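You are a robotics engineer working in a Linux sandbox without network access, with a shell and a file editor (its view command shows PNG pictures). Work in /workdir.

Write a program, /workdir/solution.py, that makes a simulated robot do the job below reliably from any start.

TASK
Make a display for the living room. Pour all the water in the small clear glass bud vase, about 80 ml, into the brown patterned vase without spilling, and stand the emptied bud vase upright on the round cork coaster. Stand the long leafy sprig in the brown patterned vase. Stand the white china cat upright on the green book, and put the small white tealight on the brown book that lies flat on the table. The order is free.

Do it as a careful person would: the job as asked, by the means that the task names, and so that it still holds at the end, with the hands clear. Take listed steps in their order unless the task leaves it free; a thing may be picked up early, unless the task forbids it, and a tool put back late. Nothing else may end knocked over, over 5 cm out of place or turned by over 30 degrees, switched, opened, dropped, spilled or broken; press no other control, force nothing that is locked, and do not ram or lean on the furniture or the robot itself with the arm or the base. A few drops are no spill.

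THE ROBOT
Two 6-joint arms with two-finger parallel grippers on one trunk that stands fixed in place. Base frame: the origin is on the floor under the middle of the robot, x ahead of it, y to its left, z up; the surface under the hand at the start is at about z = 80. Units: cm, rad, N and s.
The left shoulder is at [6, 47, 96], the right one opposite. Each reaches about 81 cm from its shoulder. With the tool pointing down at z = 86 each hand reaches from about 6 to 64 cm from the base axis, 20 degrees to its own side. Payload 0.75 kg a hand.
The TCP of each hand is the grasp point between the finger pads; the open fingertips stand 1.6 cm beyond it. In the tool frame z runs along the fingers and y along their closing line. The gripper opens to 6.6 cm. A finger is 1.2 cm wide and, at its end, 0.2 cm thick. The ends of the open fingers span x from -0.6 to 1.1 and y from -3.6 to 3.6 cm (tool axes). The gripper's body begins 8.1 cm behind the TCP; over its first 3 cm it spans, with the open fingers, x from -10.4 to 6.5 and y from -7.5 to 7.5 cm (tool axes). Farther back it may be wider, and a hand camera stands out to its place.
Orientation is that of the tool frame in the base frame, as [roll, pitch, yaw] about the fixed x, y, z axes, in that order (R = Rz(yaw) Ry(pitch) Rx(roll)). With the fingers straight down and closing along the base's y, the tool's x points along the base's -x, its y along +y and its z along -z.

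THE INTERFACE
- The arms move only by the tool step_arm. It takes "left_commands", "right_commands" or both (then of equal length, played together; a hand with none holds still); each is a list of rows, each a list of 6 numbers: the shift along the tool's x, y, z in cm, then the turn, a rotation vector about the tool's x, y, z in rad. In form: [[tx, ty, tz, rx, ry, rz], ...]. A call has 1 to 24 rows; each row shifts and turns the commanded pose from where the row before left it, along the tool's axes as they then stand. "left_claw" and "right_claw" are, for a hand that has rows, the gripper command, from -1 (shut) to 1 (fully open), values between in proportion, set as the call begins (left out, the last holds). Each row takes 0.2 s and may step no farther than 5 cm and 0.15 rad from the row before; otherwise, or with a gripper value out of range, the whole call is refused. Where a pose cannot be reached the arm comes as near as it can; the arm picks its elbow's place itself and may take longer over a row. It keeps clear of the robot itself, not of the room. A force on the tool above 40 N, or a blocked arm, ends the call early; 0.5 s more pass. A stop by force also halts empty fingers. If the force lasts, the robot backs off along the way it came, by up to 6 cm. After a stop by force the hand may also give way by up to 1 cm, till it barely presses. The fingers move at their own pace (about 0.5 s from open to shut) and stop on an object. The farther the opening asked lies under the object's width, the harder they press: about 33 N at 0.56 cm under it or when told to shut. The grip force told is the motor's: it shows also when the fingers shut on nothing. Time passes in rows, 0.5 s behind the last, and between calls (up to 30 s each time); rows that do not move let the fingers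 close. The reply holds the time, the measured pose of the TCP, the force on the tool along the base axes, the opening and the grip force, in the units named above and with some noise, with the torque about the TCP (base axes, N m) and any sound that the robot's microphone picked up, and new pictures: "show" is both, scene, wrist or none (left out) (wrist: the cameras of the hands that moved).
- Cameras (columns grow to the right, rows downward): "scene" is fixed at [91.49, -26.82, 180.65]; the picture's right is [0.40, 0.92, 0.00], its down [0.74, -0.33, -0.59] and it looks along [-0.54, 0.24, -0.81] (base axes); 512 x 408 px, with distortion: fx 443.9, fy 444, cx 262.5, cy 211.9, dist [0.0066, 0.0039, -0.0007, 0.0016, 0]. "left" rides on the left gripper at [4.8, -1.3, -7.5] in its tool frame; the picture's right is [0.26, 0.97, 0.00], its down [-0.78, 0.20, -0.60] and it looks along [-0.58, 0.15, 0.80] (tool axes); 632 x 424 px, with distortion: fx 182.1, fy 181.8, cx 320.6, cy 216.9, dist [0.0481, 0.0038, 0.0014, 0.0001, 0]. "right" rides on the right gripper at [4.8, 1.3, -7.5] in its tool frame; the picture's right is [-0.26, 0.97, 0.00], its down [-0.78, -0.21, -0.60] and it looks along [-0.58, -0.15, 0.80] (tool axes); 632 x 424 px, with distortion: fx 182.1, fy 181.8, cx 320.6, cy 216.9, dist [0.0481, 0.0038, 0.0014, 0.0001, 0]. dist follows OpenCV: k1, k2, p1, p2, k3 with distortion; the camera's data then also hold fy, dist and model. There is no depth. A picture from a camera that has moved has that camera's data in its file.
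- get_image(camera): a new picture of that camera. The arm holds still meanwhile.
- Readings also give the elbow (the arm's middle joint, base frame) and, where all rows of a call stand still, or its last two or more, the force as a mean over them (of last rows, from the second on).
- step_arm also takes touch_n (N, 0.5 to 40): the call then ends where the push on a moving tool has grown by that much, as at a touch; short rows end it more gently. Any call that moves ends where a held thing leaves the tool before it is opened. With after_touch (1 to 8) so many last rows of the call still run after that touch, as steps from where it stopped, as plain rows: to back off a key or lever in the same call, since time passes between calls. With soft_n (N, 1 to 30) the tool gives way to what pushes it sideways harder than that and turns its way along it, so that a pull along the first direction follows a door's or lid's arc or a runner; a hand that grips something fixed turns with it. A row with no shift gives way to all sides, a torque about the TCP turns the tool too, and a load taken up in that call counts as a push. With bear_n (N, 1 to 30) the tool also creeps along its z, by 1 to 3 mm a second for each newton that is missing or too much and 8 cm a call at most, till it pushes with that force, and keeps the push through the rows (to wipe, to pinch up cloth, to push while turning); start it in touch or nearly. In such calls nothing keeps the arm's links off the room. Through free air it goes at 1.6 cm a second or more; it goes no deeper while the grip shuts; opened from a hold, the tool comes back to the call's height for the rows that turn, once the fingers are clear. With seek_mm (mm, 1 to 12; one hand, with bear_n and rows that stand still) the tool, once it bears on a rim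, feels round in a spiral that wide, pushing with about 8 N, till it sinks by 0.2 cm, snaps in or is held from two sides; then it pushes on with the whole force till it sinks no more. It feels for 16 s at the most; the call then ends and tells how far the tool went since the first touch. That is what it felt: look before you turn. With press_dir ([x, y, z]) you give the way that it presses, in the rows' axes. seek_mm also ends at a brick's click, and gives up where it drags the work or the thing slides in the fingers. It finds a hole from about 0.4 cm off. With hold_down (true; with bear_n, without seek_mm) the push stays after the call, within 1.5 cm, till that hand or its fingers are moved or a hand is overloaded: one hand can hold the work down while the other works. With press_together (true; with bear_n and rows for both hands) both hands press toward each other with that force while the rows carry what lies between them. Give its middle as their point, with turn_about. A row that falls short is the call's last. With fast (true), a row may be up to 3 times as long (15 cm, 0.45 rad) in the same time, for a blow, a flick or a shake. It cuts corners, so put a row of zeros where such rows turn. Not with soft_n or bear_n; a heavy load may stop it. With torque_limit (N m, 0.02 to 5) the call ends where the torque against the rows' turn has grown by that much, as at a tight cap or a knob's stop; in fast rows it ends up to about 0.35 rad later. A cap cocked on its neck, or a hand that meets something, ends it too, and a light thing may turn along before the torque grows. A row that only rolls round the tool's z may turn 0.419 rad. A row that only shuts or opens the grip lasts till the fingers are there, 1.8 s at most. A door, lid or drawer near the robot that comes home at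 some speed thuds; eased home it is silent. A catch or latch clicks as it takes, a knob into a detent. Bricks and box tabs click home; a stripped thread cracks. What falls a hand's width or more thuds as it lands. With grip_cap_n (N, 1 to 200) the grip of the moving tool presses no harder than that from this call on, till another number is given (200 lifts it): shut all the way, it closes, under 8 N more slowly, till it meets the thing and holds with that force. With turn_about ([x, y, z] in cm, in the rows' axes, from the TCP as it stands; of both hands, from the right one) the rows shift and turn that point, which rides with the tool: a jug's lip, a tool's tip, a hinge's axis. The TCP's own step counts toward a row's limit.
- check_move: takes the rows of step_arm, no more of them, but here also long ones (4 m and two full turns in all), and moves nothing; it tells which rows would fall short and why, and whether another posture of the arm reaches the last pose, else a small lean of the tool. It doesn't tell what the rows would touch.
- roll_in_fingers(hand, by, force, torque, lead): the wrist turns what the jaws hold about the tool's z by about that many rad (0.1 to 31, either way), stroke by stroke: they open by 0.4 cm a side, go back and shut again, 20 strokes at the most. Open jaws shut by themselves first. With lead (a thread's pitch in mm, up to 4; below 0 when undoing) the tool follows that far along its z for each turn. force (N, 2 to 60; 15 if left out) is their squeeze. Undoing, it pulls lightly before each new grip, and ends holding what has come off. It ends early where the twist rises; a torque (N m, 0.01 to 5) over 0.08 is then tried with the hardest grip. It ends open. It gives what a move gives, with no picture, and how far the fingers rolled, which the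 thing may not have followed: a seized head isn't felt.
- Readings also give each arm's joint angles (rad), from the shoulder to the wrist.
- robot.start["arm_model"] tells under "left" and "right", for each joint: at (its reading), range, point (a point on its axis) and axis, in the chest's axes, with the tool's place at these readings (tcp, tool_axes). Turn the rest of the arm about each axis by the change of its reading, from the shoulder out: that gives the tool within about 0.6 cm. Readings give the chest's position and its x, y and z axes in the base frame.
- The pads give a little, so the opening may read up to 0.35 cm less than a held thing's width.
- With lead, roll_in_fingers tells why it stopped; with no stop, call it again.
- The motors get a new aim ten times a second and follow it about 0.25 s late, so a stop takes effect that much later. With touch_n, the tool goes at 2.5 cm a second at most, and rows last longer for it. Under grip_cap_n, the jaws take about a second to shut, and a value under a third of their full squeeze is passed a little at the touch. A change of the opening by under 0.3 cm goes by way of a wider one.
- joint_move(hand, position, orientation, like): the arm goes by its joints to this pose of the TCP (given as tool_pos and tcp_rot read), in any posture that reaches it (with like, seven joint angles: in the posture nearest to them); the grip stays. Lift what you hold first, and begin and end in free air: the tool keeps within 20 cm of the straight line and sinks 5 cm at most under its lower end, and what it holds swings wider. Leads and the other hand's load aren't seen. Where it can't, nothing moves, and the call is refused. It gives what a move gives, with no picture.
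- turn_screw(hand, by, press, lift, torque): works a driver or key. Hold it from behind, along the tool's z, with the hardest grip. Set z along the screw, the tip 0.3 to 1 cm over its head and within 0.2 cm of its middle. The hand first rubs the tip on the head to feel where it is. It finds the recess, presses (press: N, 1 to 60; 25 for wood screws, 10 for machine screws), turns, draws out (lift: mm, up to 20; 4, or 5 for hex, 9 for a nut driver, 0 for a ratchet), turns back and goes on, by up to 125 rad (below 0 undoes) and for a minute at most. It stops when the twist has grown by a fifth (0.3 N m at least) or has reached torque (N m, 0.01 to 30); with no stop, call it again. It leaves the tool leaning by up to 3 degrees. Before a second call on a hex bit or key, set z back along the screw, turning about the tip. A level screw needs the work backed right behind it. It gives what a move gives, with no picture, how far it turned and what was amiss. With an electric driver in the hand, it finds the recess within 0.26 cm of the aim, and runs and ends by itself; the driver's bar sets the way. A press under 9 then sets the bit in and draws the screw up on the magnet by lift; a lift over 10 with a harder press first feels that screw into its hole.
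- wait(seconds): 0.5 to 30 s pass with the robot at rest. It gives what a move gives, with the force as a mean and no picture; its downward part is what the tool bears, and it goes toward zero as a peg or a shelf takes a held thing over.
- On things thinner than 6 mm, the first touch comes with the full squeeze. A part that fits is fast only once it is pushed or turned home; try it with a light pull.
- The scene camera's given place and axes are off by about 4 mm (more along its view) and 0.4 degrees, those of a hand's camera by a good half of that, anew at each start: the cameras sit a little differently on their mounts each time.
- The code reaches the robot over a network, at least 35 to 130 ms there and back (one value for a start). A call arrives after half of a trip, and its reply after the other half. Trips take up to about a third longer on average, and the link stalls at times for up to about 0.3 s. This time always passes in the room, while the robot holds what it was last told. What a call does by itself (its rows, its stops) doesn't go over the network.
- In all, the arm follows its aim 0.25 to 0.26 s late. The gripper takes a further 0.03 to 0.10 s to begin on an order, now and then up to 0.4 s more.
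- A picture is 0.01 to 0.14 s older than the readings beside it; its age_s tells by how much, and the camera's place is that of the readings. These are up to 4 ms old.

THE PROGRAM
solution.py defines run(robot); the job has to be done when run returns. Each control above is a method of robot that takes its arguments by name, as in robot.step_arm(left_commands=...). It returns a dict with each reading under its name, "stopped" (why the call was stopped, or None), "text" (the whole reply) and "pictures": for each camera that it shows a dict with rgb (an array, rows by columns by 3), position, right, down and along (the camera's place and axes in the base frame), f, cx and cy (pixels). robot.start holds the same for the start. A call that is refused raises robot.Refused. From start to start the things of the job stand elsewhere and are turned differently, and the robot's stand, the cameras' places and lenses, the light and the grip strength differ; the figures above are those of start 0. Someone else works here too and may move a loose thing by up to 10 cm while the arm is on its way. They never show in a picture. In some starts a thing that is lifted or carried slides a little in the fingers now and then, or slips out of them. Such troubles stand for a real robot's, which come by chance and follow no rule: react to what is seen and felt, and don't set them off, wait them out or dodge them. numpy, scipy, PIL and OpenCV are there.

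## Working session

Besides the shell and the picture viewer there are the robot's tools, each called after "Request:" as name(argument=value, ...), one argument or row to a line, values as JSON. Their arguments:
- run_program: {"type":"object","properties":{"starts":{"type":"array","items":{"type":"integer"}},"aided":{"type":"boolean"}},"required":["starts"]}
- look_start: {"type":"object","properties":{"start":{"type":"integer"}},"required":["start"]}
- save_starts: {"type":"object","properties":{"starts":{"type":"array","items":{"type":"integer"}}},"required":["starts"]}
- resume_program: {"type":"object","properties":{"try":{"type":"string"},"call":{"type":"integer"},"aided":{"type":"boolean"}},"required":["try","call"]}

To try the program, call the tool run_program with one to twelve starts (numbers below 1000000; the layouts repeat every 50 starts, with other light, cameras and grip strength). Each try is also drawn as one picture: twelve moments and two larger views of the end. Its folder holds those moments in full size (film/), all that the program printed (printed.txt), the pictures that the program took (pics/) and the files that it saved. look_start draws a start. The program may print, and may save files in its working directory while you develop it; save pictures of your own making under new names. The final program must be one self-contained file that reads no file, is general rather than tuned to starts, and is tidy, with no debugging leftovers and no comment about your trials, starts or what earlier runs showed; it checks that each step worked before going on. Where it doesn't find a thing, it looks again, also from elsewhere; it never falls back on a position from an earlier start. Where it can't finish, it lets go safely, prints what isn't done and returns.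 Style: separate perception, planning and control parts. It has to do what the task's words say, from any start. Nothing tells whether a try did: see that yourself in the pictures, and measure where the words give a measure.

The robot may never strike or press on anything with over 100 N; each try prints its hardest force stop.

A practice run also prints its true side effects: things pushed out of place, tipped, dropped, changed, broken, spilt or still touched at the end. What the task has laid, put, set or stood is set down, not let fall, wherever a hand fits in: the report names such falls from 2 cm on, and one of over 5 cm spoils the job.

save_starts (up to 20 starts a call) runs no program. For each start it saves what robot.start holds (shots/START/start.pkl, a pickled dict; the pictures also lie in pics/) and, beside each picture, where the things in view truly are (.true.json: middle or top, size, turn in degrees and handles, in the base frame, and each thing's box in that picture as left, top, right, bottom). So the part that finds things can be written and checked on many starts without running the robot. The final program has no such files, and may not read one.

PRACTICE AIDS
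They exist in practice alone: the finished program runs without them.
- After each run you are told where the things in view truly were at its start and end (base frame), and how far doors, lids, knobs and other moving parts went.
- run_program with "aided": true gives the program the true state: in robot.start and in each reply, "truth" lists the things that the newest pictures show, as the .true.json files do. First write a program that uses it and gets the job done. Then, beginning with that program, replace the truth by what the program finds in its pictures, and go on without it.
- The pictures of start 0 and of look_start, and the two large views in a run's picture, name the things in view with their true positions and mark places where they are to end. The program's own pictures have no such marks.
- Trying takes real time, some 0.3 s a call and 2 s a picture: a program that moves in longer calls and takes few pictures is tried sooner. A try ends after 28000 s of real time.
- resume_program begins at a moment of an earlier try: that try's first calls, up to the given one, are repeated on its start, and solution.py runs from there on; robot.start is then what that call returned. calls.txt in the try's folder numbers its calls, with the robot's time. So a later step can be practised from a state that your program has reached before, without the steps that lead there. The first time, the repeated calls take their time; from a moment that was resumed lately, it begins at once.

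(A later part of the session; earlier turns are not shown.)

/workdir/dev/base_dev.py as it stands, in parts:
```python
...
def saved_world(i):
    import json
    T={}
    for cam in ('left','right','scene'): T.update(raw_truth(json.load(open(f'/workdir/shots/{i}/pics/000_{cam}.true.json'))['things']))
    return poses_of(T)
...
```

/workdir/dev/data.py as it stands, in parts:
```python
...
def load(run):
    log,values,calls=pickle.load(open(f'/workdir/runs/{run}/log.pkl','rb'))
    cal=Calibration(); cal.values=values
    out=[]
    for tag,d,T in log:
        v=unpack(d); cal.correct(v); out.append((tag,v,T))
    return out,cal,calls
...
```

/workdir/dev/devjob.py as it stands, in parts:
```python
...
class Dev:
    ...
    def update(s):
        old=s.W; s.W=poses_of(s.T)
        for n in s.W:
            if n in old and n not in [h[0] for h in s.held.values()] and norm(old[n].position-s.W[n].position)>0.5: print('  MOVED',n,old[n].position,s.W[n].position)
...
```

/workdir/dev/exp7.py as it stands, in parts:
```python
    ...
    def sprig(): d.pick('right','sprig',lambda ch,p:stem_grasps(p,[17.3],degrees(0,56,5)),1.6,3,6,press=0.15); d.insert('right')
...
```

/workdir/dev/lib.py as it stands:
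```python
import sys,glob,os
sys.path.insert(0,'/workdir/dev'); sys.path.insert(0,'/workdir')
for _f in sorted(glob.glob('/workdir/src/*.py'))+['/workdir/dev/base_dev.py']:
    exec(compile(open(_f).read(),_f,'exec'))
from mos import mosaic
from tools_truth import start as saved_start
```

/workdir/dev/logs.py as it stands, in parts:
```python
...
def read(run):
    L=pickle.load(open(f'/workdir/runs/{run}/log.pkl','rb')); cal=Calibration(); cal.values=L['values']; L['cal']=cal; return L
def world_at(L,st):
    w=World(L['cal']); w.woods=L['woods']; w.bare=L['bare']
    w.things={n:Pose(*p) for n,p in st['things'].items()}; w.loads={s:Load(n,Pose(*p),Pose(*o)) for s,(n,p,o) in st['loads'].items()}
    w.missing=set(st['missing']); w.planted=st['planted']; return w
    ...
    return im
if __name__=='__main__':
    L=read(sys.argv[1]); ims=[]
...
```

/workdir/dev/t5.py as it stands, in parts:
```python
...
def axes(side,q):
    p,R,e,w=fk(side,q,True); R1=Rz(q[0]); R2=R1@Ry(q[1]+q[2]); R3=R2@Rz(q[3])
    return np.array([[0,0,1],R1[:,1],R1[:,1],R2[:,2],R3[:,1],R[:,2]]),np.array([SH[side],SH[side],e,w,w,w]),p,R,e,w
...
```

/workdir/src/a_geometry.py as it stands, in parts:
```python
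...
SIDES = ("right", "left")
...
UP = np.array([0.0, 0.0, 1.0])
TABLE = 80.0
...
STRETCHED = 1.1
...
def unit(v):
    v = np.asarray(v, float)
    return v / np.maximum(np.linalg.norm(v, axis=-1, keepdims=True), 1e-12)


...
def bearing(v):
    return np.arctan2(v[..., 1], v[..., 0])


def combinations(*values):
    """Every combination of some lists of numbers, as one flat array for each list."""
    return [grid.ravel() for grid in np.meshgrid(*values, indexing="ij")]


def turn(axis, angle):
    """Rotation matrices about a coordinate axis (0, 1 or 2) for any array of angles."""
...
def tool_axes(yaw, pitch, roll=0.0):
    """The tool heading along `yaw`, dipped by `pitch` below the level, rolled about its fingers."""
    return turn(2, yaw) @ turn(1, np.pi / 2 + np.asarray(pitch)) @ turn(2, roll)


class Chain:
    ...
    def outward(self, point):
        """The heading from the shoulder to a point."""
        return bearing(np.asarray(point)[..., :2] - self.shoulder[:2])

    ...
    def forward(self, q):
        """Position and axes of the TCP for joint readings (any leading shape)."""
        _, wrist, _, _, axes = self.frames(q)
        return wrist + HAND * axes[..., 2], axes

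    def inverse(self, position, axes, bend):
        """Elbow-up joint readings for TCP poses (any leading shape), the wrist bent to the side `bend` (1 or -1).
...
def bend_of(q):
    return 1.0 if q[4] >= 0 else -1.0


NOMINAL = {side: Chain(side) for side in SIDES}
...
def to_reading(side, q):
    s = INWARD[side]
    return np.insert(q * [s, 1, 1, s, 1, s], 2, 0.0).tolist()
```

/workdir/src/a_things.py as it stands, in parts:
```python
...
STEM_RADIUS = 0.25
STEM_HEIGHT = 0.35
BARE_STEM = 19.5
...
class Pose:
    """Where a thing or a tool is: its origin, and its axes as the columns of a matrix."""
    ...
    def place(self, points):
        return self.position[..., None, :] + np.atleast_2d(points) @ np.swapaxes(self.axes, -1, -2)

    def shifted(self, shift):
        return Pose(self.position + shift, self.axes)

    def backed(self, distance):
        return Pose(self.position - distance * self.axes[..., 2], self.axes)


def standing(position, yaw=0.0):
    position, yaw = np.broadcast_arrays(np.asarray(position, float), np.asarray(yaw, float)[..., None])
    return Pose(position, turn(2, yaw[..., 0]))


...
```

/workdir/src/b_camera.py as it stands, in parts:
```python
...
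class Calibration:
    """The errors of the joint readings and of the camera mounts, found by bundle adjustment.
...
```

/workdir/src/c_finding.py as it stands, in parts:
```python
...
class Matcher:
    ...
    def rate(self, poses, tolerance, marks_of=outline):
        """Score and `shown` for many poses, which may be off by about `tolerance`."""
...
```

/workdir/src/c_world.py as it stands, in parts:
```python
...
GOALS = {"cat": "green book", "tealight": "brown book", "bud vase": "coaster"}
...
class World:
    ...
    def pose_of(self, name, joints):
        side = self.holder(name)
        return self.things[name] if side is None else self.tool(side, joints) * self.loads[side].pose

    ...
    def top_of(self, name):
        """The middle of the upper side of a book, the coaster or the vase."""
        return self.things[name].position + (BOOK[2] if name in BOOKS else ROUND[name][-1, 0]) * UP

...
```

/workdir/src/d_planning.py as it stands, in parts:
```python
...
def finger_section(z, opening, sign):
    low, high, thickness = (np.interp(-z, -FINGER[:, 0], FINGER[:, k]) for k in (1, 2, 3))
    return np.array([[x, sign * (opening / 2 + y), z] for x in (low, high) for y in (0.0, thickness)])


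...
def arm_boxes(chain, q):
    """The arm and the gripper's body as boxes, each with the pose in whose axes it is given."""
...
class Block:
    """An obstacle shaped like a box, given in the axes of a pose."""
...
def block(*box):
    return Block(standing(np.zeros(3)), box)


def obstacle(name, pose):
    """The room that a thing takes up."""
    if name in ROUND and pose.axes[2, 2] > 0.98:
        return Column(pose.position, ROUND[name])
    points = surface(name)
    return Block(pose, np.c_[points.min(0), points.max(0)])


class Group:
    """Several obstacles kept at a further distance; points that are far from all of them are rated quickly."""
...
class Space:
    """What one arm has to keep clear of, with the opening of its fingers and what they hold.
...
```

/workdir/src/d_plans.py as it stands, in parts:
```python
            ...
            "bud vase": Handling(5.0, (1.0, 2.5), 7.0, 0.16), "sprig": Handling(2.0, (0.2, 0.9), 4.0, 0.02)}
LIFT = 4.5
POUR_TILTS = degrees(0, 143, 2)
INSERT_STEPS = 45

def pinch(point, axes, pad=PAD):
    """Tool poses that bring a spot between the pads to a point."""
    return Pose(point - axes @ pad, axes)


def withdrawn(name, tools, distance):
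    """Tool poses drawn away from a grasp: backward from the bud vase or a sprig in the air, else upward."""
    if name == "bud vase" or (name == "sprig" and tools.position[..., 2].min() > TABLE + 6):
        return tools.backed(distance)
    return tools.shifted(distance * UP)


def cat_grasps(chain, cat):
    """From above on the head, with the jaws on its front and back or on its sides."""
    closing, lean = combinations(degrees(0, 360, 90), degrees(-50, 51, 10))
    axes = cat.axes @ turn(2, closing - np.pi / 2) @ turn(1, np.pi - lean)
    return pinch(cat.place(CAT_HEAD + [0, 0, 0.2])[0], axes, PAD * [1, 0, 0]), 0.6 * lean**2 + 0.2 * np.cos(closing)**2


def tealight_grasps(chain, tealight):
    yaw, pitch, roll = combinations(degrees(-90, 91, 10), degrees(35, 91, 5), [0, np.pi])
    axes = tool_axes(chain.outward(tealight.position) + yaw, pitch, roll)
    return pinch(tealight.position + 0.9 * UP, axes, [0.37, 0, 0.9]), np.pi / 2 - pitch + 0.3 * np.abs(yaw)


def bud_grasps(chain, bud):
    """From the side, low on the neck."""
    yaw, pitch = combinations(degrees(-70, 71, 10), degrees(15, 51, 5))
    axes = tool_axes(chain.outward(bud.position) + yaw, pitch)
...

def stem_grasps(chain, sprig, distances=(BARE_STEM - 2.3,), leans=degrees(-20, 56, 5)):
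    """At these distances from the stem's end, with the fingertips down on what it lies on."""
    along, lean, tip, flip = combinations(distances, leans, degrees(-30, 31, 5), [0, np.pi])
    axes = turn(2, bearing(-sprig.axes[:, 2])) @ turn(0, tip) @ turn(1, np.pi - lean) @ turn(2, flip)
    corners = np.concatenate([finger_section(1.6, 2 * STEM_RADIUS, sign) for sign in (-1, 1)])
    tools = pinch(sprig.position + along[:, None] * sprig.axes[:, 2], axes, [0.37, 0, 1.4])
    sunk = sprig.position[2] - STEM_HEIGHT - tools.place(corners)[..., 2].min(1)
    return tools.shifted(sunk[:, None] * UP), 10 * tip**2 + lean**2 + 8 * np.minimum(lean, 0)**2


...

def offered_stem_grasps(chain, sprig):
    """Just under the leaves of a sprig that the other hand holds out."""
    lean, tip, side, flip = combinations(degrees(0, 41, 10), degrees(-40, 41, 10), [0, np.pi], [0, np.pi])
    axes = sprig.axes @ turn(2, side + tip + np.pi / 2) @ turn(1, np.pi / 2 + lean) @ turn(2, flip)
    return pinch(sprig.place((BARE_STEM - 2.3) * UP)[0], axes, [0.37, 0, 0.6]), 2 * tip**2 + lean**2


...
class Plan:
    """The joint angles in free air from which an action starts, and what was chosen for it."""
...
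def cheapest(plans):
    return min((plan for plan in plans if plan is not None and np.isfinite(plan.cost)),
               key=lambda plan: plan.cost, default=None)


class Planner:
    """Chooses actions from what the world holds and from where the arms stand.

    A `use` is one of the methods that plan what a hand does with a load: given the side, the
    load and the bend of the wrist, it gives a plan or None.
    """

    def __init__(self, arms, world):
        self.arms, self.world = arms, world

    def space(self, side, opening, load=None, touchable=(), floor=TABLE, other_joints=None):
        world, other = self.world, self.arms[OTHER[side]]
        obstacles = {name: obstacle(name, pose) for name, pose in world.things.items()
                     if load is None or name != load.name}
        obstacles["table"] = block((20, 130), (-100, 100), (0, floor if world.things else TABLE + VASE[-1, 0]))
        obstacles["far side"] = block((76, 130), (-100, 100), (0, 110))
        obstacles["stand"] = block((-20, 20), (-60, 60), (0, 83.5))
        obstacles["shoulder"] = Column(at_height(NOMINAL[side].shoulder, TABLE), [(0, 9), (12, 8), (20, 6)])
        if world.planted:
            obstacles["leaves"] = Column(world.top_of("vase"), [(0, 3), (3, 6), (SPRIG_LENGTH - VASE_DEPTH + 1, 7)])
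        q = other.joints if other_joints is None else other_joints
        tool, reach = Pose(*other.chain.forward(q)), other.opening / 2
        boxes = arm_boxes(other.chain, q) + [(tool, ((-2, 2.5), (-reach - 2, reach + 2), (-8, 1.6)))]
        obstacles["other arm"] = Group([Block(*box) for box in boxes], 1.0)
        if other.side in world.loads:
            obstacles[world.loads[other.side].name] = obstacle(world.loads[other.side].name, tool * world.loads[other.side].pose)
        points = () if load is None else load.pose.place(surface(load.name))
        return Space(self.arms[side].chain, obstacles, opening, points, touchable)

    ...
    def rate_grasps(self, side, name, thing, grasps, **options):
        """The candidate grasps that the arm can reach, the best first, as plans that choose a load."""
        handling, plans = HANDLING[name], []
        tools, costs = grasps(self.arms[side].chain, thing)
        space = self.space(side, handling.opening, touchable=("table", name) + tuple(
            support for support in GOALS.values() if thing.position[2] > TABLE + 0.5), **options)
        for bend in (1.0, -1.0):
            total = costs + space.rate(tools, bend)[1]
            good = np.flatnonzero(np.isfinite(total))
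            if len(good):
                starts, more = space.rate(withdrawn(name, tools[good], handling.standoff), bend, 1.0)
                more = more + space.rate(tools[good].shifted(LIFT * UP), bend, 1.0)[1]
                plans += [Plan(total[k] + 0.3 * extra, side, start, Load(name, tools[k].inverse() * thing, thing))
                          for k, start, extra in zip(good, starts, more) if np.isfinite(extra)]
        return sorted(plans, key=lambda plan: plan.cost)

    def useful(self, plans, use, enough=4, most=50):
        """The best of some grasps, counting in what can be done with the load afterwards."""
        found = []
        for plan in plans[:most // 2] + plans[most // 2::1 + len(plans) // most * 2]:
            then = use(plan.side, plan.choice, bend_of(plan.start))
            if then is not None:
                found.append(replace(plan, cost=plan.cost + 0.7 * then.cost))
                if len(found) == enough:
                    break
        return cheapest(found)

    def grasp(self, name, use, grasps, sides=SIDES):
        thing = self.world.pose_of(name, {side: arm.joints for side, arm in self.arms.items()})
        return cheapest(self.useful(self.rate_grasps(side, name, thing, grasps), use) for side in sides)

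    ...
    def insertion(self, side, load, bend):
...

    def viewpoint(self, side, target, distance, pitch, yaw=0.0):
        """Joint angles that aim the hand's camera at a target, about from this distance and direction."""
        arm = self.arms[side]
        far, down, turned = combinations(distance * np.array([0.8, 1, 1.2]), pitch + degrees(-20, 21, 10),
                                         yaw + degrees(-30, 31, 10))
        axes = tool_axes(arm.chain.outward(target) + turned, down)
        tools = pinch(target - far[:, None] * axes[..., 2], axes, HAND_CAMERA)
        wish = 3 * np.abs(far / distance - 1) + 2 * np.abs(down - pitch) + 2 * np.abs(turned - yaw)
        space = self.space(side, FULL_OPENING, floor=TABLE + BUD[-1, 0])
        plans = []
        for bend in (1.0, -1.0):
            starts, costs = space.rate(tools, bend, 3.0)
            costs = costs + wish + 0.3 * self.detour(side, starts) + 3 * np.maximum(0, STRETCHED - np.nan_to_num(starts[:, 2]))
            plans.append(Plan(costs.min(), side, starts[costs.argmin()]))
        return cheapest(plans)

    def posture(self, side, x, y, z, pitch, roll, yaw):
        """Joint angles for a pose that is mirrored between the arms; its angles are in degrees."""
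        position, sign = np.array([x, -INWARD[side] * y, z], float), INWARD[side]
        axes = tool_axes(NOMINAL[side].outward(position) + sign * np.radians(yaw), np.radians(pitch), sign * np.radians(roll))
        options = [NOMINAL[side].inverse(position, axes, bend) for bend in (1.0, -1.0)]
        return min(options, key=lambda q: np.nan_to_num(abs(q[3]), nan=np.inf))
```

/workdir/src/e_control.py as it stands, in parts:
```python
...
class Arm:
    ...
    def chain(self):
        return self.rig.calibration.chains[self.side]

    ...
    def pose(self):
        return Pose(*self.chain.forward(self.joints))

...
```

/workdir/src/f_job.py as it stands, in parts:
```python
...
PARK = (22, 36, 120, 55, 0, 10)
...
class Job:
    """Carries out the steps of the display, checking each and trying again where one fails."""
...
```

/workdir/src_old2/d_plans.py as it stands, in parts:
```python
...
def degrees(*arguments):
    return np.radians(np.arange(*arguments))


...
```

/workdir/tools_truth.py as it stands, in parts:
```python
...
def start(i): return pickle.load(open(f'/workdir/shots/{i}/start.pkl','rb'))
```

View /workdir/view/a.png

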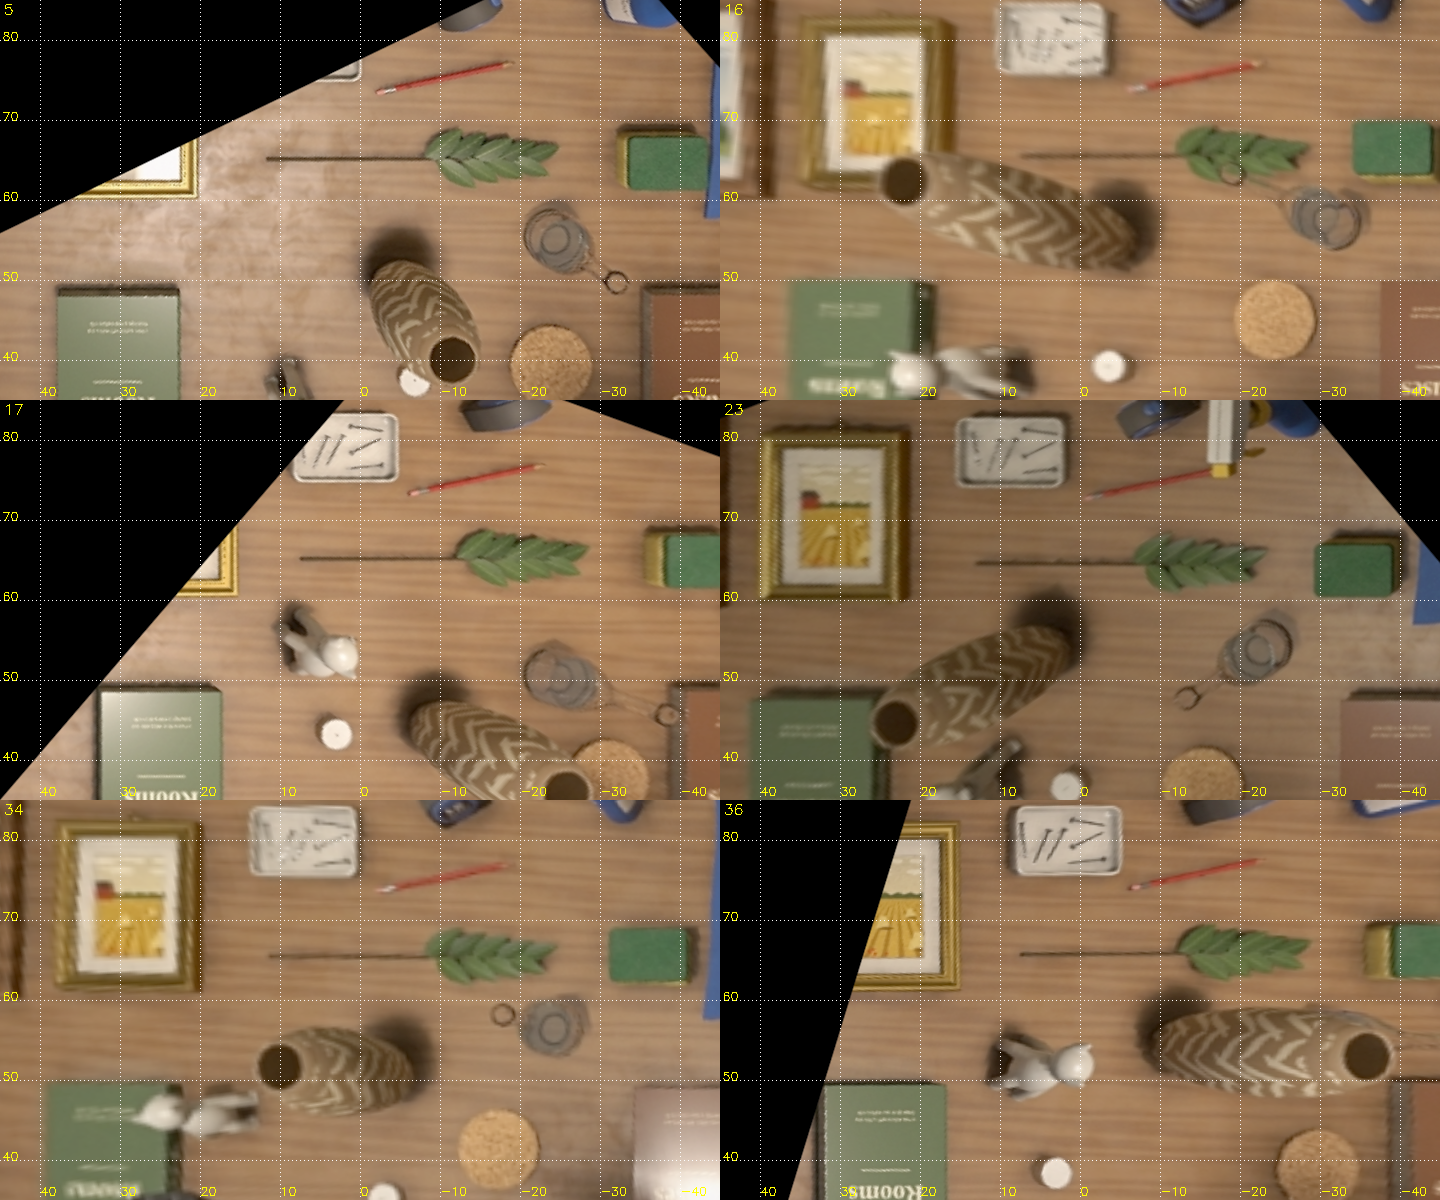

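```bash
cd /workdir/dev; export OMP_NUM_THREADS=1 OPENBLAS_NUM_THREADS=1; cat >> logs.py <<'E'
E
python3 - <<'E'
s=open('logs.py').read()
if 'def job_at' not in s:
    s=s.replace("if __name__=='__main__':",'''def job_at(L,k,when='after'):
    o=L['obs'][k]; start={}
    for c in L['calls'][:o['n']]: start.update(c[2])
    job=Job(type('R',(),dict(start=start,Refused=Exception))); job.rig.calibration=L['cal']; job.world=world_at(L,o[when]); job.planner=Planner(job.arms,job.world); return job
if __name__=='__main__':''')
    open('logs.py','w').write(s)
E
cat > g1.py <<'E'
from logs import *
for run,k in (('012_start32',17),('012_start5',29),('012_start19',26)):
    L=read(run); J=job_at(L,k); P=J.planner; w=J.world
    sp=w.pose_of('sprig',J.rig.joints); print(run,'sprig',sp.position,sp.axes[:,2],'vase',w.things['vase'].position)
    t=time.process_time(); takes=P.rate_grasps('right','sprig',sp,offered_stem_grasps); print(len(takes),time.process_time()-t)
    for p in takes[:10]:
        t=time.process_time(); ins=[P.insertion('right',p.choice,b) for b in (bend_of(p.start),-bend_of(p.start))]
        tool=p.choice.pose.inverse()
        print('  %.2f'%p.cost,p.start,'x',tool.axes[:,0],'z',tool.axes[:,2],[i and round(i.cost,2) for i in ins],'%.2f'%(time.process_time()-t))
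E
python3 g1.py
```

```text
012_start32 sprig [ 45.99  14.29 106.28] [-0.01 -1.    0.03] vase [47.15  0.22 80.  ]
12 0.029842330000000028
  0.81 [0.75 0.49 0.81 0.21 1.4  2.26] x [-0.09  0.49 -0.87] z [ 0.15 -0.85 -0.5 ] [None, None] 0.10
  0.89 [0.8  0.36 1.06 0.09 1.16 2.23] x [-0.17  0.47 -0.87] z [ 0.3  -0.81 -0.5 ] [None, None] 0.10
  1.33 [ 0.7   0.39  1.04  0.39  1.19 -1.02] x [ 0.11 -0.63  0.77] z [ 0.13 -0.75 -0.64] [None, None] 0.07
  1.56 [ 0.66  0.52  0.81  0.48  1.4  -0.93] x [ 0.   -0.64  0.77] z [-0.   -0.77 -0.64] [None, None] 0.07
  2.05 [ 0.86  0.26  1.26 -0.06  0.93  2.25] x [-0.25  0.43 -0.87] z [ 0.43 -0.75 -0.5 ] [None, None] 0.11
  2.11 [ 0.74  0.29  1.22  0.31  0.98 -1.09] x [ 0.22 -0.6   0.77] z [ 0.26 -0.72 -0.64] [None, None] 0.07
  2.15 [ 0.66  0.52  0.81 -2.66 -1.38  2.22] x [ 0.   -0.64  0.77] z [-0.   -0.77 -0.64] [None, None] 0.07
  2.20 [ 0.93  0.36  1.05 -0.25  1.16  2.4 ] x [-0.17  0.3  -0.94] z [ 0.47 -0.81 -0.34] [None, None] 0.11
  2.32 [ 0.7   0.39  1.04 -2.75 -1.17  2.12] x [ 0.11 -0.63  0.77] z [ 0.13 -0.75 -0.64] [None, None] 0.06
  2.62 [ 0.99  0.27  1.26 -0.45  0.96  2.52] x [-0.22  0.26 -0.94] z [ 0.6  -0.72 -0.34] [None, None] 0.11
012_start5 sprig [ 46.06   8.17 105.47] [-0.   -1.   -0.01] vase [50.08 -3.96 80.  ]
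49 0.036476546000000054
  0.28 [ 0.68  0.41  0.94  0.21  1.47 -0.9 ] x [ 0.06 -0.34  0.94] z [ 0.16 -0.93 -0.34] [None, None] 0.11
  0.34 [0.66 0.38 0.98 0.22 1.45 2.23] x [-0.06  0.34 -0.94] z [ 0.16 -0.93 -0.34] [None, None] 0.11
  0.40 [ 0.79  0.37  1.   -0.08  1.43  2.35] x [-0.06  0.16 -0.98] z [ 0.34 -0.93 -0.17] [None, None] 0.11
  0.43 [ 0.73  0.27  1.18  0.08  1.23 -0.89] x [ 0.12 -0.32  0.94] z [ 0.32 -0.88 -0.34] [None, None] 0.11
  0.44 [ 0.56  0.44  0.94  0.49  1.5  -0.97] x [-0.   -0.5   0.87] z [-0.   -0.87 -0.5 ] [None, None] 0.10
  0.48 [ 0.6   0.3   1.16  0.39  1.28 -1.03] x [ 0.09 -0.49  0.87] z [ 0.15 -0.85 -0.5 ] [None, None] 0.11
  0.49 [0.55 0.42 0.98 0.49 1.48 2.15] x [ 0.    0.5  -0.87] z [-0.   -0.87 -0.5 ] [None, None] 0.11
  0.49 [0.72 0.25 1.21 0.09 1.21 2.24] x [-0.12  0.32 -0.94] z [ 0.32 -0.88 -0.34] [None, None] 0.11
  0.53 [0.59 0.29 1.19 0.4  1.26 2.09] x [-0.09  0.49 -0.87] z [ 0.15 -0.85 -0.5 ] [None, None] 0.11
  0.64 [ 0.65  0.19  1.35  0.3   1.05 -1.06] x [ 0.17 -0.47  0.87] z [ 0.3  -0.81 -0.5 ] [None, None] 0.10
012_start19 sprig [46.13  8.21 99.96] [-0.49 -0.87 -0.04] vase [47.92 -8.62 80.  ]
78 0.04384944399999968
  0.15 [ 0.87  0.23  1.4   0.08  1.15 -0.23] x [ 0.   -0.34  0.94] z [-0.   -0.94 -0.34] [np.float64(0.58), np.float64(0.72)] 0.15
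  0.22 [ 0.96  0.21  1.44 -0.14  1.11 -0.11] x [ 0.06 -0.34  0.94] z [ 0.16 -0.93 -0.34] [np.float64(0.58), np.float64(0.72)] 0.14
  0.27 [ 0.77  0.26  1.36  0.28  1.21 -0.33] x [-0.06 -0.34  0.94] z [-0.16 -0.93 -0.34] [np.float64(0.58), np.float64(0.72)] 0.15
  0.32 [ 0.85  0.11  1.63  0.15  0.87 -0.3 ] x [ 0.   -0.5   0.87] z [-0.   -0.87 -0.5 ] [np.float64(0.53), np.float64(0.69)] 0.12
  0.37 [ 0.94  0.09  1.66 -0.12  0.83 -0.12] x [ 0.09 -0.49  0.87] z [ 0.15 -0.85 -0.5 ] [np.float64(0.53), np.float64(0.69)] 0.11
  0.45 [ 0.75  0.14  1.6   0.38  0.95 -0.43] x [-0.09 -0.49  0.87] z [-0.15 -0.85 -0.5 ] [np.float64(0.53), np.float64(0.69)] 0.12
  0.46 [ 1.05  0.21  1.48 -0.37  1.09  0.03] x [ 0.12 -0.32  0.94] z [ 0.32 -0.88 -0.34] [np.float64(0.58), np.float64(0.72)] 0.14
  0.50 [ 0.69  0.31  1.33  0.47  1.29 -0.41] x [-0.12 -0.32  0.94] z [-0.32 -0.88 -0.34] [np.float64(0.58), np.float64(0.72)] 0.12
  0.59 [ 0.83  0.02  1.83  0.28  0.6  -0.43] x [ 0.   -0.64  0.77] z [-0.   -0.77 -0.64] [np.float64(0.63), np.float64(0.86)] 0.11
  0.62 [ 1.04  0.09  1.69 -0.41  0.82  0.07] x [ 0.17 -0.47  0.87] z [ 0.3  -0.81 -0.5 ] [np.float64(0.53), np.float64(0.69)] 0.12
```

```bash
cd /workdir; python3 - <<'E'
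p='src/d_plans.py'; s=open(p).read()
def rep(a,b):
    global s
    assert s.count(a)==1,(s.count(a),a); s=s.replace(a,b)
i=s.index("def withdrawn"); j=s.index("def cat_grasps")
s=s[:i]+'''def withdrawn(name, tools, distance):
    """Tool poses drawn away from a grasp: upward from the cat and the tealight, else backward."""
    return tools.shifted(distance * UP) if name in ("cat", "tealight") else tools.backed(distance)


def lifted(name, tools):
    """Tool poses with the grasped thing off the table; from the sprig, which lies far out, also drawn back."""
    return tools.backed(4.0).shifted(1.5 * UP) if name == "sprig" else tools.shifted(LIFT * UP)


def grounded(tools, sprig, opening):
    """Tool poses lowered till a fingertip touches what the sprig lies on."""
    corners = np.concatenate([finger_section(1.6, opening, sign) for sign in (-1, 1)])
    return tools.shifted((sprig.position[2] - STEM_HEIGHT - tools.place(corners)[..., 2].min(1))[:, None] * UP)


def nearer(chain, sprig):
    """The level direction across the stem that leads toward the shoulder."""
    across = unit(np.cross(sprig.axes[:, 2], UP))
    return across * np.sign(across @ (chain.shoulder - sprig.position))


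'''+s[j:]
i=s.index("def stem_grasps"); j=s.index("def offered_stem_grasps")
s=s[:i]+'''def stem_grasps(chain, sprig, distances=(BARE_STEM - 2.3,), leans=degrees(-10, 56, 5)):
    """At these distances from the stem's end, with the jaws level enough for both to come down beside it."""
    along, lean, tip, flip = combinations(distances, leans, degrees(-20, 21, 5), [0, np.pi])
    axes = turn(2, bearing(-sprig.axes[:, 2])) @ turn(0, tip) @ turn(1, np.pi - lean) @ turn(2, flip)
    tools = pinch(sprig.position + along[:, None] * sprig.axes[:, 2], axes, [0.37, 0, 1.4])
    return grounded(tools, sprig, 2 * STEM_RADIUS), 10 * tip**2 + (lean - leans.mean())**2


def stem_end_grasps(chain, sprig):
    return stem_grasps(chain, sprig, (2.5, 4.5), degrees(-45, 21, 5))


def rake_poses(chain, sprig):
    """With the tips of the shut fingers on the table just beyond the stem, near its end."""
    yaw, pitch, roll = combinations(degrees(-50, 51, 10), degrees(40, 81, 5), degrees(-30, 31, 30))
    axes, inward = tool_axes(chain.outward(sprig.position) + yaw, pitch, roll), nearer(chain, sprig)
    tools = pinch(sprig.place(4.0 * UP)[0] - 2.0 * inward, axes, [0.37, 0, 1.6])
    slant = np.arctan2(-axes[..., 2] @ inward, -axes[:, 2, 2])
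    return grounded(tools, sprig, 0.0), 2 * slant**2 + 0.5 * yaw**2 + 0.5 * roll**2


'''+s[j:]
rep("LIFT = 4.5\n","LIFT = 4.5\nRAKE = 8.0\n")
rep('''    A `use` is one of the methods that plan what a hand does with a load: given the side, the
    load and the bend of the wrist, it gives a plan or None.
    """

    def __init__(self, arms, world):
        self.arms, self.world = arms, world
''','''    A `use` is one of the methods that plan what a hand does with a load: given the side, the
    load and the bend of the wrist, it gives a plan or None. A planner that looks `ahead` takes
    it that the other arm will have made room.
    """

    def __init__(self, arms, world, ahead=False):
        self.arms, self.world, self.ahead = arms, world, ahead
''')
i=s.index("        q = other.joints if other_joints"); j=s.index("        points = () if load is None")
s=s[:i]+'''        if other_joints is not None or not self.ahead:
            q = other.joints if other_joints is None else other_joints
            tool, reach = Pose(*other.chain.forward(q)), other.opening / 2
            boxes = arm_boxes(other.chain, q) + [(tool, ((-2, 2.5), (-reach - 2, reach + 2), (-8, 1.6)))]
            obstacles["other arm"] = Group([Block(*box) for box in boxes], 1.0)
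            if other.side in world.loads:
                held = world.loads[other.side]
                obstacles[held.name] = obstacle(held.name, tool * held.pose)
'''+s[j:]
rep('''        obstacles["far side"] =''','''        obstacles["clutter"] = block((58, 130), (-100, 100), (0, TABLE + 2))
        obstacles["far side"] =''')
rep('''        return Space(self.arms[side].chain, obstacles, opening, points, touchable)''',
'''        return Space(self.arms[side].chain, obstacles, opening, points, touchable + ("clutter",))''')
rep("space.rate(tools[good].shifted(LIFT * UP), bend, 1.0)[1]","space.rate(lifted(name, tools[good]), bend, 1.0)[1]")
rep('''        found = []
        for plan in plans[:most // 2]''','''        found, later = [], Planner(self.arms, self.world, ahead=True)
        for plan in plans[:most // 2]''')
rep("then = use(plan.side, plan.choice, bend_of(plan.start))","then = use(later, plan.side, plan.choice, bend_of(plan.start))")
rep('''    def viewpoint(self''','''    def raking(self, side, load, bend):
        """Draw the fingertips over the table toward the shoulder, and the stem with them."""
        space, tool = self.space(side, 0.0, touchable=("table", "sprig")), load.origin * load.pose.inverse()
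        shifts = np.linspace(0, RAKE, 5)[:, None] * nearer(space.chain, load.origin)
        path, costs = space.rate(Pose(tool.position + shifts, np.tile(tool.axes, (len(shifts), 1, 1))), bend)
        return cheapest([Plan(costs.max() + 2 * max(0, STRETCHED - path[0, 2]), side, path[0])])

    def viewpoint(self''')
open(p,'w').write(s)
E
cd dev; export OMP_NUM_THREADS=1 OPENBLAS_NUM_THREADS=1; cat > g2.py <<'E'
from logs import *
def job_for(i,seed=None):
    s=saved_start(i); J=Job(type('R',(),dict(start=s,Refused=Exception))); w=J.world; w.things=saved_world(i); w.missing=set()
    if seed is not None:
        rng=np.random.default_rng(seed); J.rig.calibration.values=rng.normal(size=40)*Calibration.SPREAD*0.7; w.things['sprig']=w.things['sprig'].shifted(rng.normal(size=3)*[0.5,0.5,0])
    for n,g in GOALS.items(): w.things[n]=standing(w.top_of(g))
    for side in SIDES: J.rig.readings[side+'_joint angles']=to_reading(side,J.planner.posture(side,*PARK))
    return J
def show(p):
    if p is None: return '   -   '
    t=p.choice.origin*p.choice.pose.inverse(); q=NOMINAL[p.side].inverse(*t,bend_of(p.start)); d=p.choice.origin.axes[:,2]
    return f'{p.side[0]} {p.cost:.1f} lean {np.degrees(np.arcsin(t.axes[:,2]@d)):.0f} tip {abs(np.degrees(np.arctan2(t.axes[:,2]@np.cross(d,UP),-t.axes[2,2]))):.0f} q {q[1]:.2f} {q[2]:.2f}'
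if __name__=='__main__':
  for i in map(int,sys.argv[1:]):
    J=job_for(i); P=J.planner; sp=J.world.things['sprig']; t=time.process_time()
    a,b=P.grasp('sprig',Planner.insertion,stem_grasps),P.grasp('sprig',Planner.offer,stem_end_grasps)
    r=P.grasp('sprig',Planner.raking,rake_poses); after=''
    if r and sp.position[0]>62:
        piv=sp.place(29*UP)[0]; R=turn(2,np.arctan(6.5/25)); J.world.things['sprig']=Pose(piv+R@(sp.position-piv),R@sp.axes)
        after=' => '+show(P.grasp('sprig',Planner.insertion,stem_grasps))+' | '+show(P.grasp('sprig',Planner.offer,stem_end_grasps))
    print(i,sp.position[:2].round(),J.world.things['vase'].position[:2].round(),show(a),'|',show(b),'| rake',show(r) if after or not r else '',after,f'{time.process_time()-t:.0f}s',flush=True)
E
(python3 g2.py $(seq 0 18) > /tmp/o1 2>&1 &  python3 g2.py $(seq 19 37) > /tmp/o2 2>&1; wait); cat /tmp/o1 /tmp/o2
```

```text
0 [60. 17.] [41.  1.] r 4.6 lean -40 tip 20 q 1.12 0.70 | l 0.8 lean 25 tip 5 q 0.99 0.86 | rake   1s
1 [60. 12.] [48. -2.] r 2.5 lean -35 tip 10 q 1.12 0.65 | l 1.2 lean 25 tip 10 q 1.03 0.78 | rake   1s
2 [60.  7.] [ 49. -14.]    -    | l 1.9 lean 25 tip 15 q 1.11 0.62 | rake   0s
3 [60.  7.] [48. -3.] r 1.3 lean -30 tip 10 q 1.00 0.86 | l 1.9 lean 25 tip 15 q 1.11 0.62 | rake   1s
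4 [60.  7.] [48. -4.] r 1.3 lean -30 tip 10 q 1.00 0.86 | l 1.9 lean 25 tip 15 q 1.11 0.62 | rake   1s
5 [65. 12.] [49. -4.]    -    | l 3.4 lean 30 tip 20 q 1.13 0.62 | rake l 4.4 lean 13 tip 38 q 1.14 0.64  =>    -    | l 0.6 lean 30 tip 5 q 0.93 1.01 1s
6 [65. 12.] [50. -3.]    -    | l 3.4 lean 30 tip 20 q 1.13 0.62 | rake l 4.4 lean 13 tip 38 q 1.14 0.64  =>    -    | l 0.6 lean 30 tip 5 q 0.93 1.01 1s
7 [60. 12.] [48. -6.]    -    | l 1.2 lean 25 tip 10 q 1.03 0.78 | rake   0s
8 [60. 17.] [46.  3.] r 4.7 lean -40 tip 20 q 1.12 0.70 | l 0.8 lean 25 tip 5 q 0.99 0.86 | rake   1s
9 [60. 12.] [48. -4.] r 3.4 lean -40 tip 10 q 1.09 0.73 | l 1.2 lean 25 tip 10 q 1.03 0.78 | rake   1s
10 [60. 12.] [48. -8.]    -    | l 1.2 lean 25 tip 10 q 1.03 0.78 | rake   0s
11 [60. 12.] [49. -1.] r 2.3 lean -35 tip 10 q 1.12 0.65 | l 1.2 lean 25 tip 10 q 1.03 0.78 | rake   1s
12 [60. 17.] [42.  1.] r 4.6 lean -40 tip 20 q 1.12 0.70 | l 0.8 lean 25 tip 5 q 0.99 0.86 | rake   1s
13 [60. 12.] [48. -2.] r 2.5 lean -35 tip 10 q 1.12 0.65 | l 1.2 lean 25 tip 10 q 1.03 0.78 | rake   1s
14 [60. 12.] [46. -4.] r 3.1 lean -40 tip 10 q 1.09 0.73 | l 1.2 lean 25 tip 10 q 1.03 0.78 | rake   1s
15 [60. 12.] [36. -9.] r 1.7 lean -30 tip 15 q 1.06 0.73 | l 1.2 lean 25 tip 10 q 1.03 0.78 | rake   1s
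16 [65.  7.] [54. -5.] r 3.2 lean -25 tip 20 q 1.12 0.62 |    -    | rake    -     0s
17 [65.  7.] [ 44. -10.] r 2.6 lean -25 tip 20 q 1.12 0.62 |    -    | rake    -     0s
18 [60. 12.] [49. -0.] r 2.1 lean -25 tip 15 q 1.09 0.68 | l 1.2 lean 25 tip 10 q 1.03 0.78 | rake   1s
19 [60. 12.] [48. -9.]    -    | l 1.2 lean 25 tip 10 q 1.03 0.78 | rake   0s
20 [60. 12.] [ 49. -10.]    -    | l 1.2 lean 25 tip 10 q 1.03 0.78 | rake   0s
21 [60. 12.] [35.  4.] r 1.9 lean -30 tip 15 q 1.06 0.73 | l 1.2 lean 25 tip 10 q 1.03 0.78 | rake   1s
22 [60. 12.] [49. -2.] r 3.2 lean -40 tip 10 q 1.09 0.73 | l 1.2 lean 25 tip 10 q 1.03 0.78 | rake   1s
23 [65. 12.] [54.  3.]    -    | l 4.2 lean 30 tip 20 q 1.12 0.65 | rake    -     0s
24 [60.  7.] [ 48. -10.]    -    | l 1.9 lean 25 tip 15 q 1.11 0.62 | rake   0s
25 [60. 12.] [47. -5.]    -    | l 1.2 lean 25 tip 10 q 1.03 0.78 | rake   0s
26 [60. 12.] [45.  2.] r 1.9 lean -30 tip 15 q 1.06 0.73 | l 1.2 lean 25 tip 10 q 1.03 0.78 | rake   1s
27 [60.  7.] [ 45. -12.] r 1.2 lean -30 tip 5 q 1.08 0.69 | l 1.9 lean 25 tip 15 q 1.11 0.62 | rake   1s
28 [60. 17.] [49. 10.] r 5.3 lean -40 tip 20 q 1.12 0.70 | l 1.1 lean 30 tip 5 q 0.97 0.92 | rake    -     0s
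29 [60.  7.] [45. -8.] r 1.1 lean -30 tip 10 q 1.00 0.86 | l 1.9 lean 25 tip 15 q 1.11 0.62 | rake   1s
30 [60.  7.] [ 45. -11.] r 1.3 lean -35 tip 5 q 1.05 0.77 | l 1.9 lean 25 tip 15 q 1.11 0.62 | rake   1s
31 [60.  7.] [38. -9.] r 1.1 lean -30 tip 10 q 1.00 0.86 | l 1.9 lean 25 tip 15 q 1.11 0.62 | rake   1s
32 [60. 17.] [46.  0.]    -    | l 0.8 lean 25 tip 5 q 0.99 0.86 | rake   0s
33 [60.  7.] [48. -6.] r 1.2 lean -25 tip 10 q 1.01 0.82 | l 1.9 lean 25 tip 15 q 1.11 0.62 | rake   1s
34 [65. 12.] [50. -3.]    -    | l 3.4 lean 30 tip 20 q 1.13 0.62 | rake l 4.4 lean 13 tip 38 q 1.14 0.64  =>    -    | l 0.6 lean 30 tip 5 q 0.93 1.01 1s
35 [60. 12.] [45. -1.] r 1.9 lean -30 tip 15 q 1.06 0.73 | l 1.2 lean 25 tip 10 q 1.03 0.78 | rake   1s
36 [65.  7.] [ 53. -12.]    -    |    -    | rake    -     0s
37 [60. 12.] [49.  3.] r 2.1 lean -25 tip 15 q 1.09 0.68 | l 1.2 lean 25 tip 10 q 1.03 0.78 | rake    -     1s
```

```bash
cd /workdir; python3 - <<'E'
p='src/d_plans.py'; s=open(p).read()
def rep(a,b):
    global s
    assert s.count(a)==1,(s.count(a),a); s=s.replace(a,b)
rep('''        obstacles["clutter"] = block((58, 130), (-100, 100), (0, TABLE + 2))\n''','')
rep('touchable + ("clutter",))','touchable)')
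rep("RAKE = 8.0","RAKE = 7.0")
rep('''    yaw, pitch, roll = combinations(degrees(-50, 51, 10), degrees(40, 81, 5), degrees(-30, 31, 30))''','''    along, yaw, pitch = combinations([2.0, 3.5], degrees(-50, 51, 5), degrees(40, 81, 2.5))''')
rep("+ yaw, pitch, roll), nearer(chain, sprig)","+ yaw, pitch), nearer(chain, sprig)")
rep("pinch(sprig.place(4.0 * UP)[0] - 2.0 * inward, axes","pinch(sprig.place(along[:, None] * UP) - 1.4 * inward, axes")
rep("2 * slant**2 + 0.5 * yaw**2 + 0.5 * roll**2","2 * slant**2 + 0.5 * yaw**2")
open(p,'w').write(s)
E
cd dev; export OMP_NUM_THREADS=1 OPENBLAS_NUM_THREADS=1; sed -i 's/J=job_for(i); P/J=job_for(i%100,i\/\/100 or None); P/' g2.py;  (python3 g2.py 5 16 17 23 36 24 25 32 28 > /tmp/o1 2>&1 &  python3 g2.py {1,2,3,4}{05,16,23,36} > /tmp/o2 2>&1; wait); cat /tmp/o1 /tmp/o2
```

```text
5 [65. 12.] [49. -4.]    -    | l 2.5 lean 30 tip 20 q 1.12 0.65 | rake l 1.9 lean 22 tip 34 q 1.03 0.86  =>    -    | l 0.6 lean 30 tip 5 q 0.93 1.01 1s
16 [65.  7.] [54. -5.] r 2.8 lean -30 tip 20 q 1.10 0.69 |    -    | rake l 2.9 lean 29 tip 36 q 1.14 0.68  => r 2.6 lean -30 tip 20 q 1.06 0.78 | l 1.0 lean 35 tip 5 q 1.01 0.87 1s
17 [65.  7.] [ 44. -10.] r 2.5 lean -30 tip 20 q 1.10 0.67 |    -    | rake l 2.8 lean 27 tip 38 q 1.12 0.71  => r 2.2 lean -20 tip 20 q 1.04 0.74 | l 1.0 lean 35 tip 5 q 1.01 0.87 1s
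23 [65. 12.] [54.  3.]    -    | l 2.5 lean 30 tip 20 q 1.12 0.65 | rake l 2.4 lean 38 tip 32 q 1.04 0.90  =>    -    | l 1.1 lean 45 tip 5 q 0.96 1.05 1s
36 [65.  7.] [ 53. -12.]    -    |    -    | rake l 2.8 lean 27 tip 38 q 1.12 0.71  =>    -    | l 1.0 lean 35 tip 5 q 1.01 0.87 0s
24 [60.  7.] [ 48. -10.] r 3.0 lean -50 tip 0 q 1.10 0.80 | l 1.8 lean 30 tip 15 q 1.08 0.72 | rake   1s
25 [60. 12.] [47. -5.] r 3.6 lean -45 tip 10 q 1.09 0.79 | l 1.1 lean 30 tip 10 q 1.01 0.85 | rake   1s
32 [60. 17.] [46.  0.] r 4.6 lean -45 tip 20 q 1.12 0.75 | l 0.8 lean 25 tip 5 q 0.99 0.86 | rake   1s
28 [60. 17.] [49. 10.] r 3.6 lean -40 tip 20 q 1.12 0.70 | l 0.8 lean 30 tip 5 q 0.97 0.92 | rake   1s
105 [64. 12.] [49. -4.]    -    | l 2.5 lean 30 tip 20 q 1.09 0.70 | rake l 1.8 lean 22 tip 34 q 1.01 0.89  =>    -    | l 0.6 lean 30 tip 5 q 0.91 1.03 1s
116 [64.  7.] [54. -5.] r 2.7 lean -30 tip 20 q 1.05 0.78 |    -    | rake l 2.8 lean 30 tip 35 q 1.12 0.72  => r 2.3 lean -30 tip 15 q 1.10 0.68 | l 1.0 lean 35 tip 5 q 1.00 0.90 1s
123 [64. 12.] [54.  3.]    -    | l 2.6 lean 30 tip 20 q 1.09 0.70 | rake l 2.4 lean 38 tip 26 q 1.08 0.80  =>    -    | l 1.7 lean 45 tip 10 q 0.98 1.00 1s
136 [64.  7.] [ 53. -12.]    -    |    -    | rake l 2.7 lean 27 tip 38 q 1.10 0.75  =>    -    | l 1.0 lean 35 tip 5 q 1.00 0.90 0s
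205 [65. 13.] [49. -4.]    -    | l 2.5 lean 30 tip 20 q 1.10 0.69 | rake l 1.7 lean 19 tip 36 q 1.01 0.90  =>    -    | l 0.6 lean 30 tip 5 q 0.91 1.03 1s
216 [65.  8.] [54. -5.] r 3.4 lean -30 tip 20 q 1.13 0.62 |    -    | rake l 2.7 lean 23 tip 40 q 1.09 0.77  => r 3.7 lean -35 tip 20 q 1.11 0.71 | l 1.0 lean 35 tip 5 q 0.99 0.90 1s
223 [65. 13.] [54.  3.]    -    | l 2.5 lean 30 tip 20 q 1.10 0.69 | rake l 2.1 lean 35 tip 30 q 1.04 0.88  =>    -    | l 1.0 lean 45 tip 5 q 0.95 1.07 1s
236 [65.  8.] [ 53. -12.]    -    |    -    | rake l 2.7 lean 23 tip 40 q 1.09 0.77  =>    -    | l 1.0 lean 35 tip 5 q 0.99 0.90 0s
305 [65. 12.] [49. -4.]    -    | l 2.5 lean 30 tip 20 q 1.12 0.66 | rake l 1.8 lean 19 tip 36 q 1.02 0.87  =>    -    | l 0.6 lean 30 tip 5 q 0.92 1.01 1s
316 [65.  7.] [54. -5.] r 2.9 lean -30 tip 20 q 1.12 0.66 |    -    | rake l 2.8 lean 26 tip 38 q 1.12 0.72  => r 2.9 lean -30 tip 20 q 1.07 0.75 | l 1.0 lean 35 tip 5 q 1.01 0.87 1s
323 [65. 12.] [54.  3.]    -    | l 2.5 lean 30 tip 20 q 1.12 0.66 | rake l 2.3 lean 36 tip 30 q 1.05 0.85  =>    -    | l 1.0 lean 45 tip 5 q 0.96 1.05 1s
336 [65.  7.] [ 53. -12.]    -    |    -    | rake l 2.8 lean 26 tip 38 q 1.12 0.72  =>    -    | l 1.0 lean 35 tip 5 q 1.01 0.87 0s
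405 [65. 12.] [49. -4.]    -    | l 2.6 lean 30 tip 20 q 1.13 0.63 | rake l 1.8 lean 22 tip 34 q 1.03 0.85  =>    -    | l 0.6 lean 30 tip 5 q 0.93 1.00 1s
416 [65.  7.] [54. -5.] r 3.0 lean -30 tip 20 q 1.14 0.62 |    -    | rake l 2.9 lean 26 tip 38 q 1.13 0.70  => r 3.0 lean -30 tip 20 q 1.09 0.72 | l 1.0 lean 35 tip 5 q 1.02 0.86 1s
423 [65. 12.] [54.  3.]    -    | l 2.6 lean 30 tip 20 q 1.13 0.63 | rake l 2.4 lean 35 tip 30 q 1.06 0.83  =>    -    | l 1.1 lean 45 tip 5 q 0.96 1.03 1s
436 [65.  7.] [ 53. -12.]    -    |    -    | rake l 2.9 lean 26 tip 38 q 1.13 0.70  =>    -    | l 1.0 lean 35 tip 5 q 1.02 0.86 0s
```

```bash
cd /workdir/dev; export OMP_NUM_THREADS=1 OPENBLAS_NUM_THREADS=1; python3 logs.py 012_start19 29 scene,left,right 3; cp ../view/a.png ../view/b1.png; python3 logs.py 012_start24 22 scene,left,right 3; cp ../view/a.png ../view/b2.png; python3 logs.py 012_start0 17 scene,left,right 3; cp ../view/a.png ../view/b3.png; python3 -c "
import cv2,numpy as np
cv2.imwrite('/workdir/view/a.png',np.concatenate([cv2.imread(f'/workdir/view/b{i}.png') for i in (1,2,3)]))"
```

```text
(no output)
```

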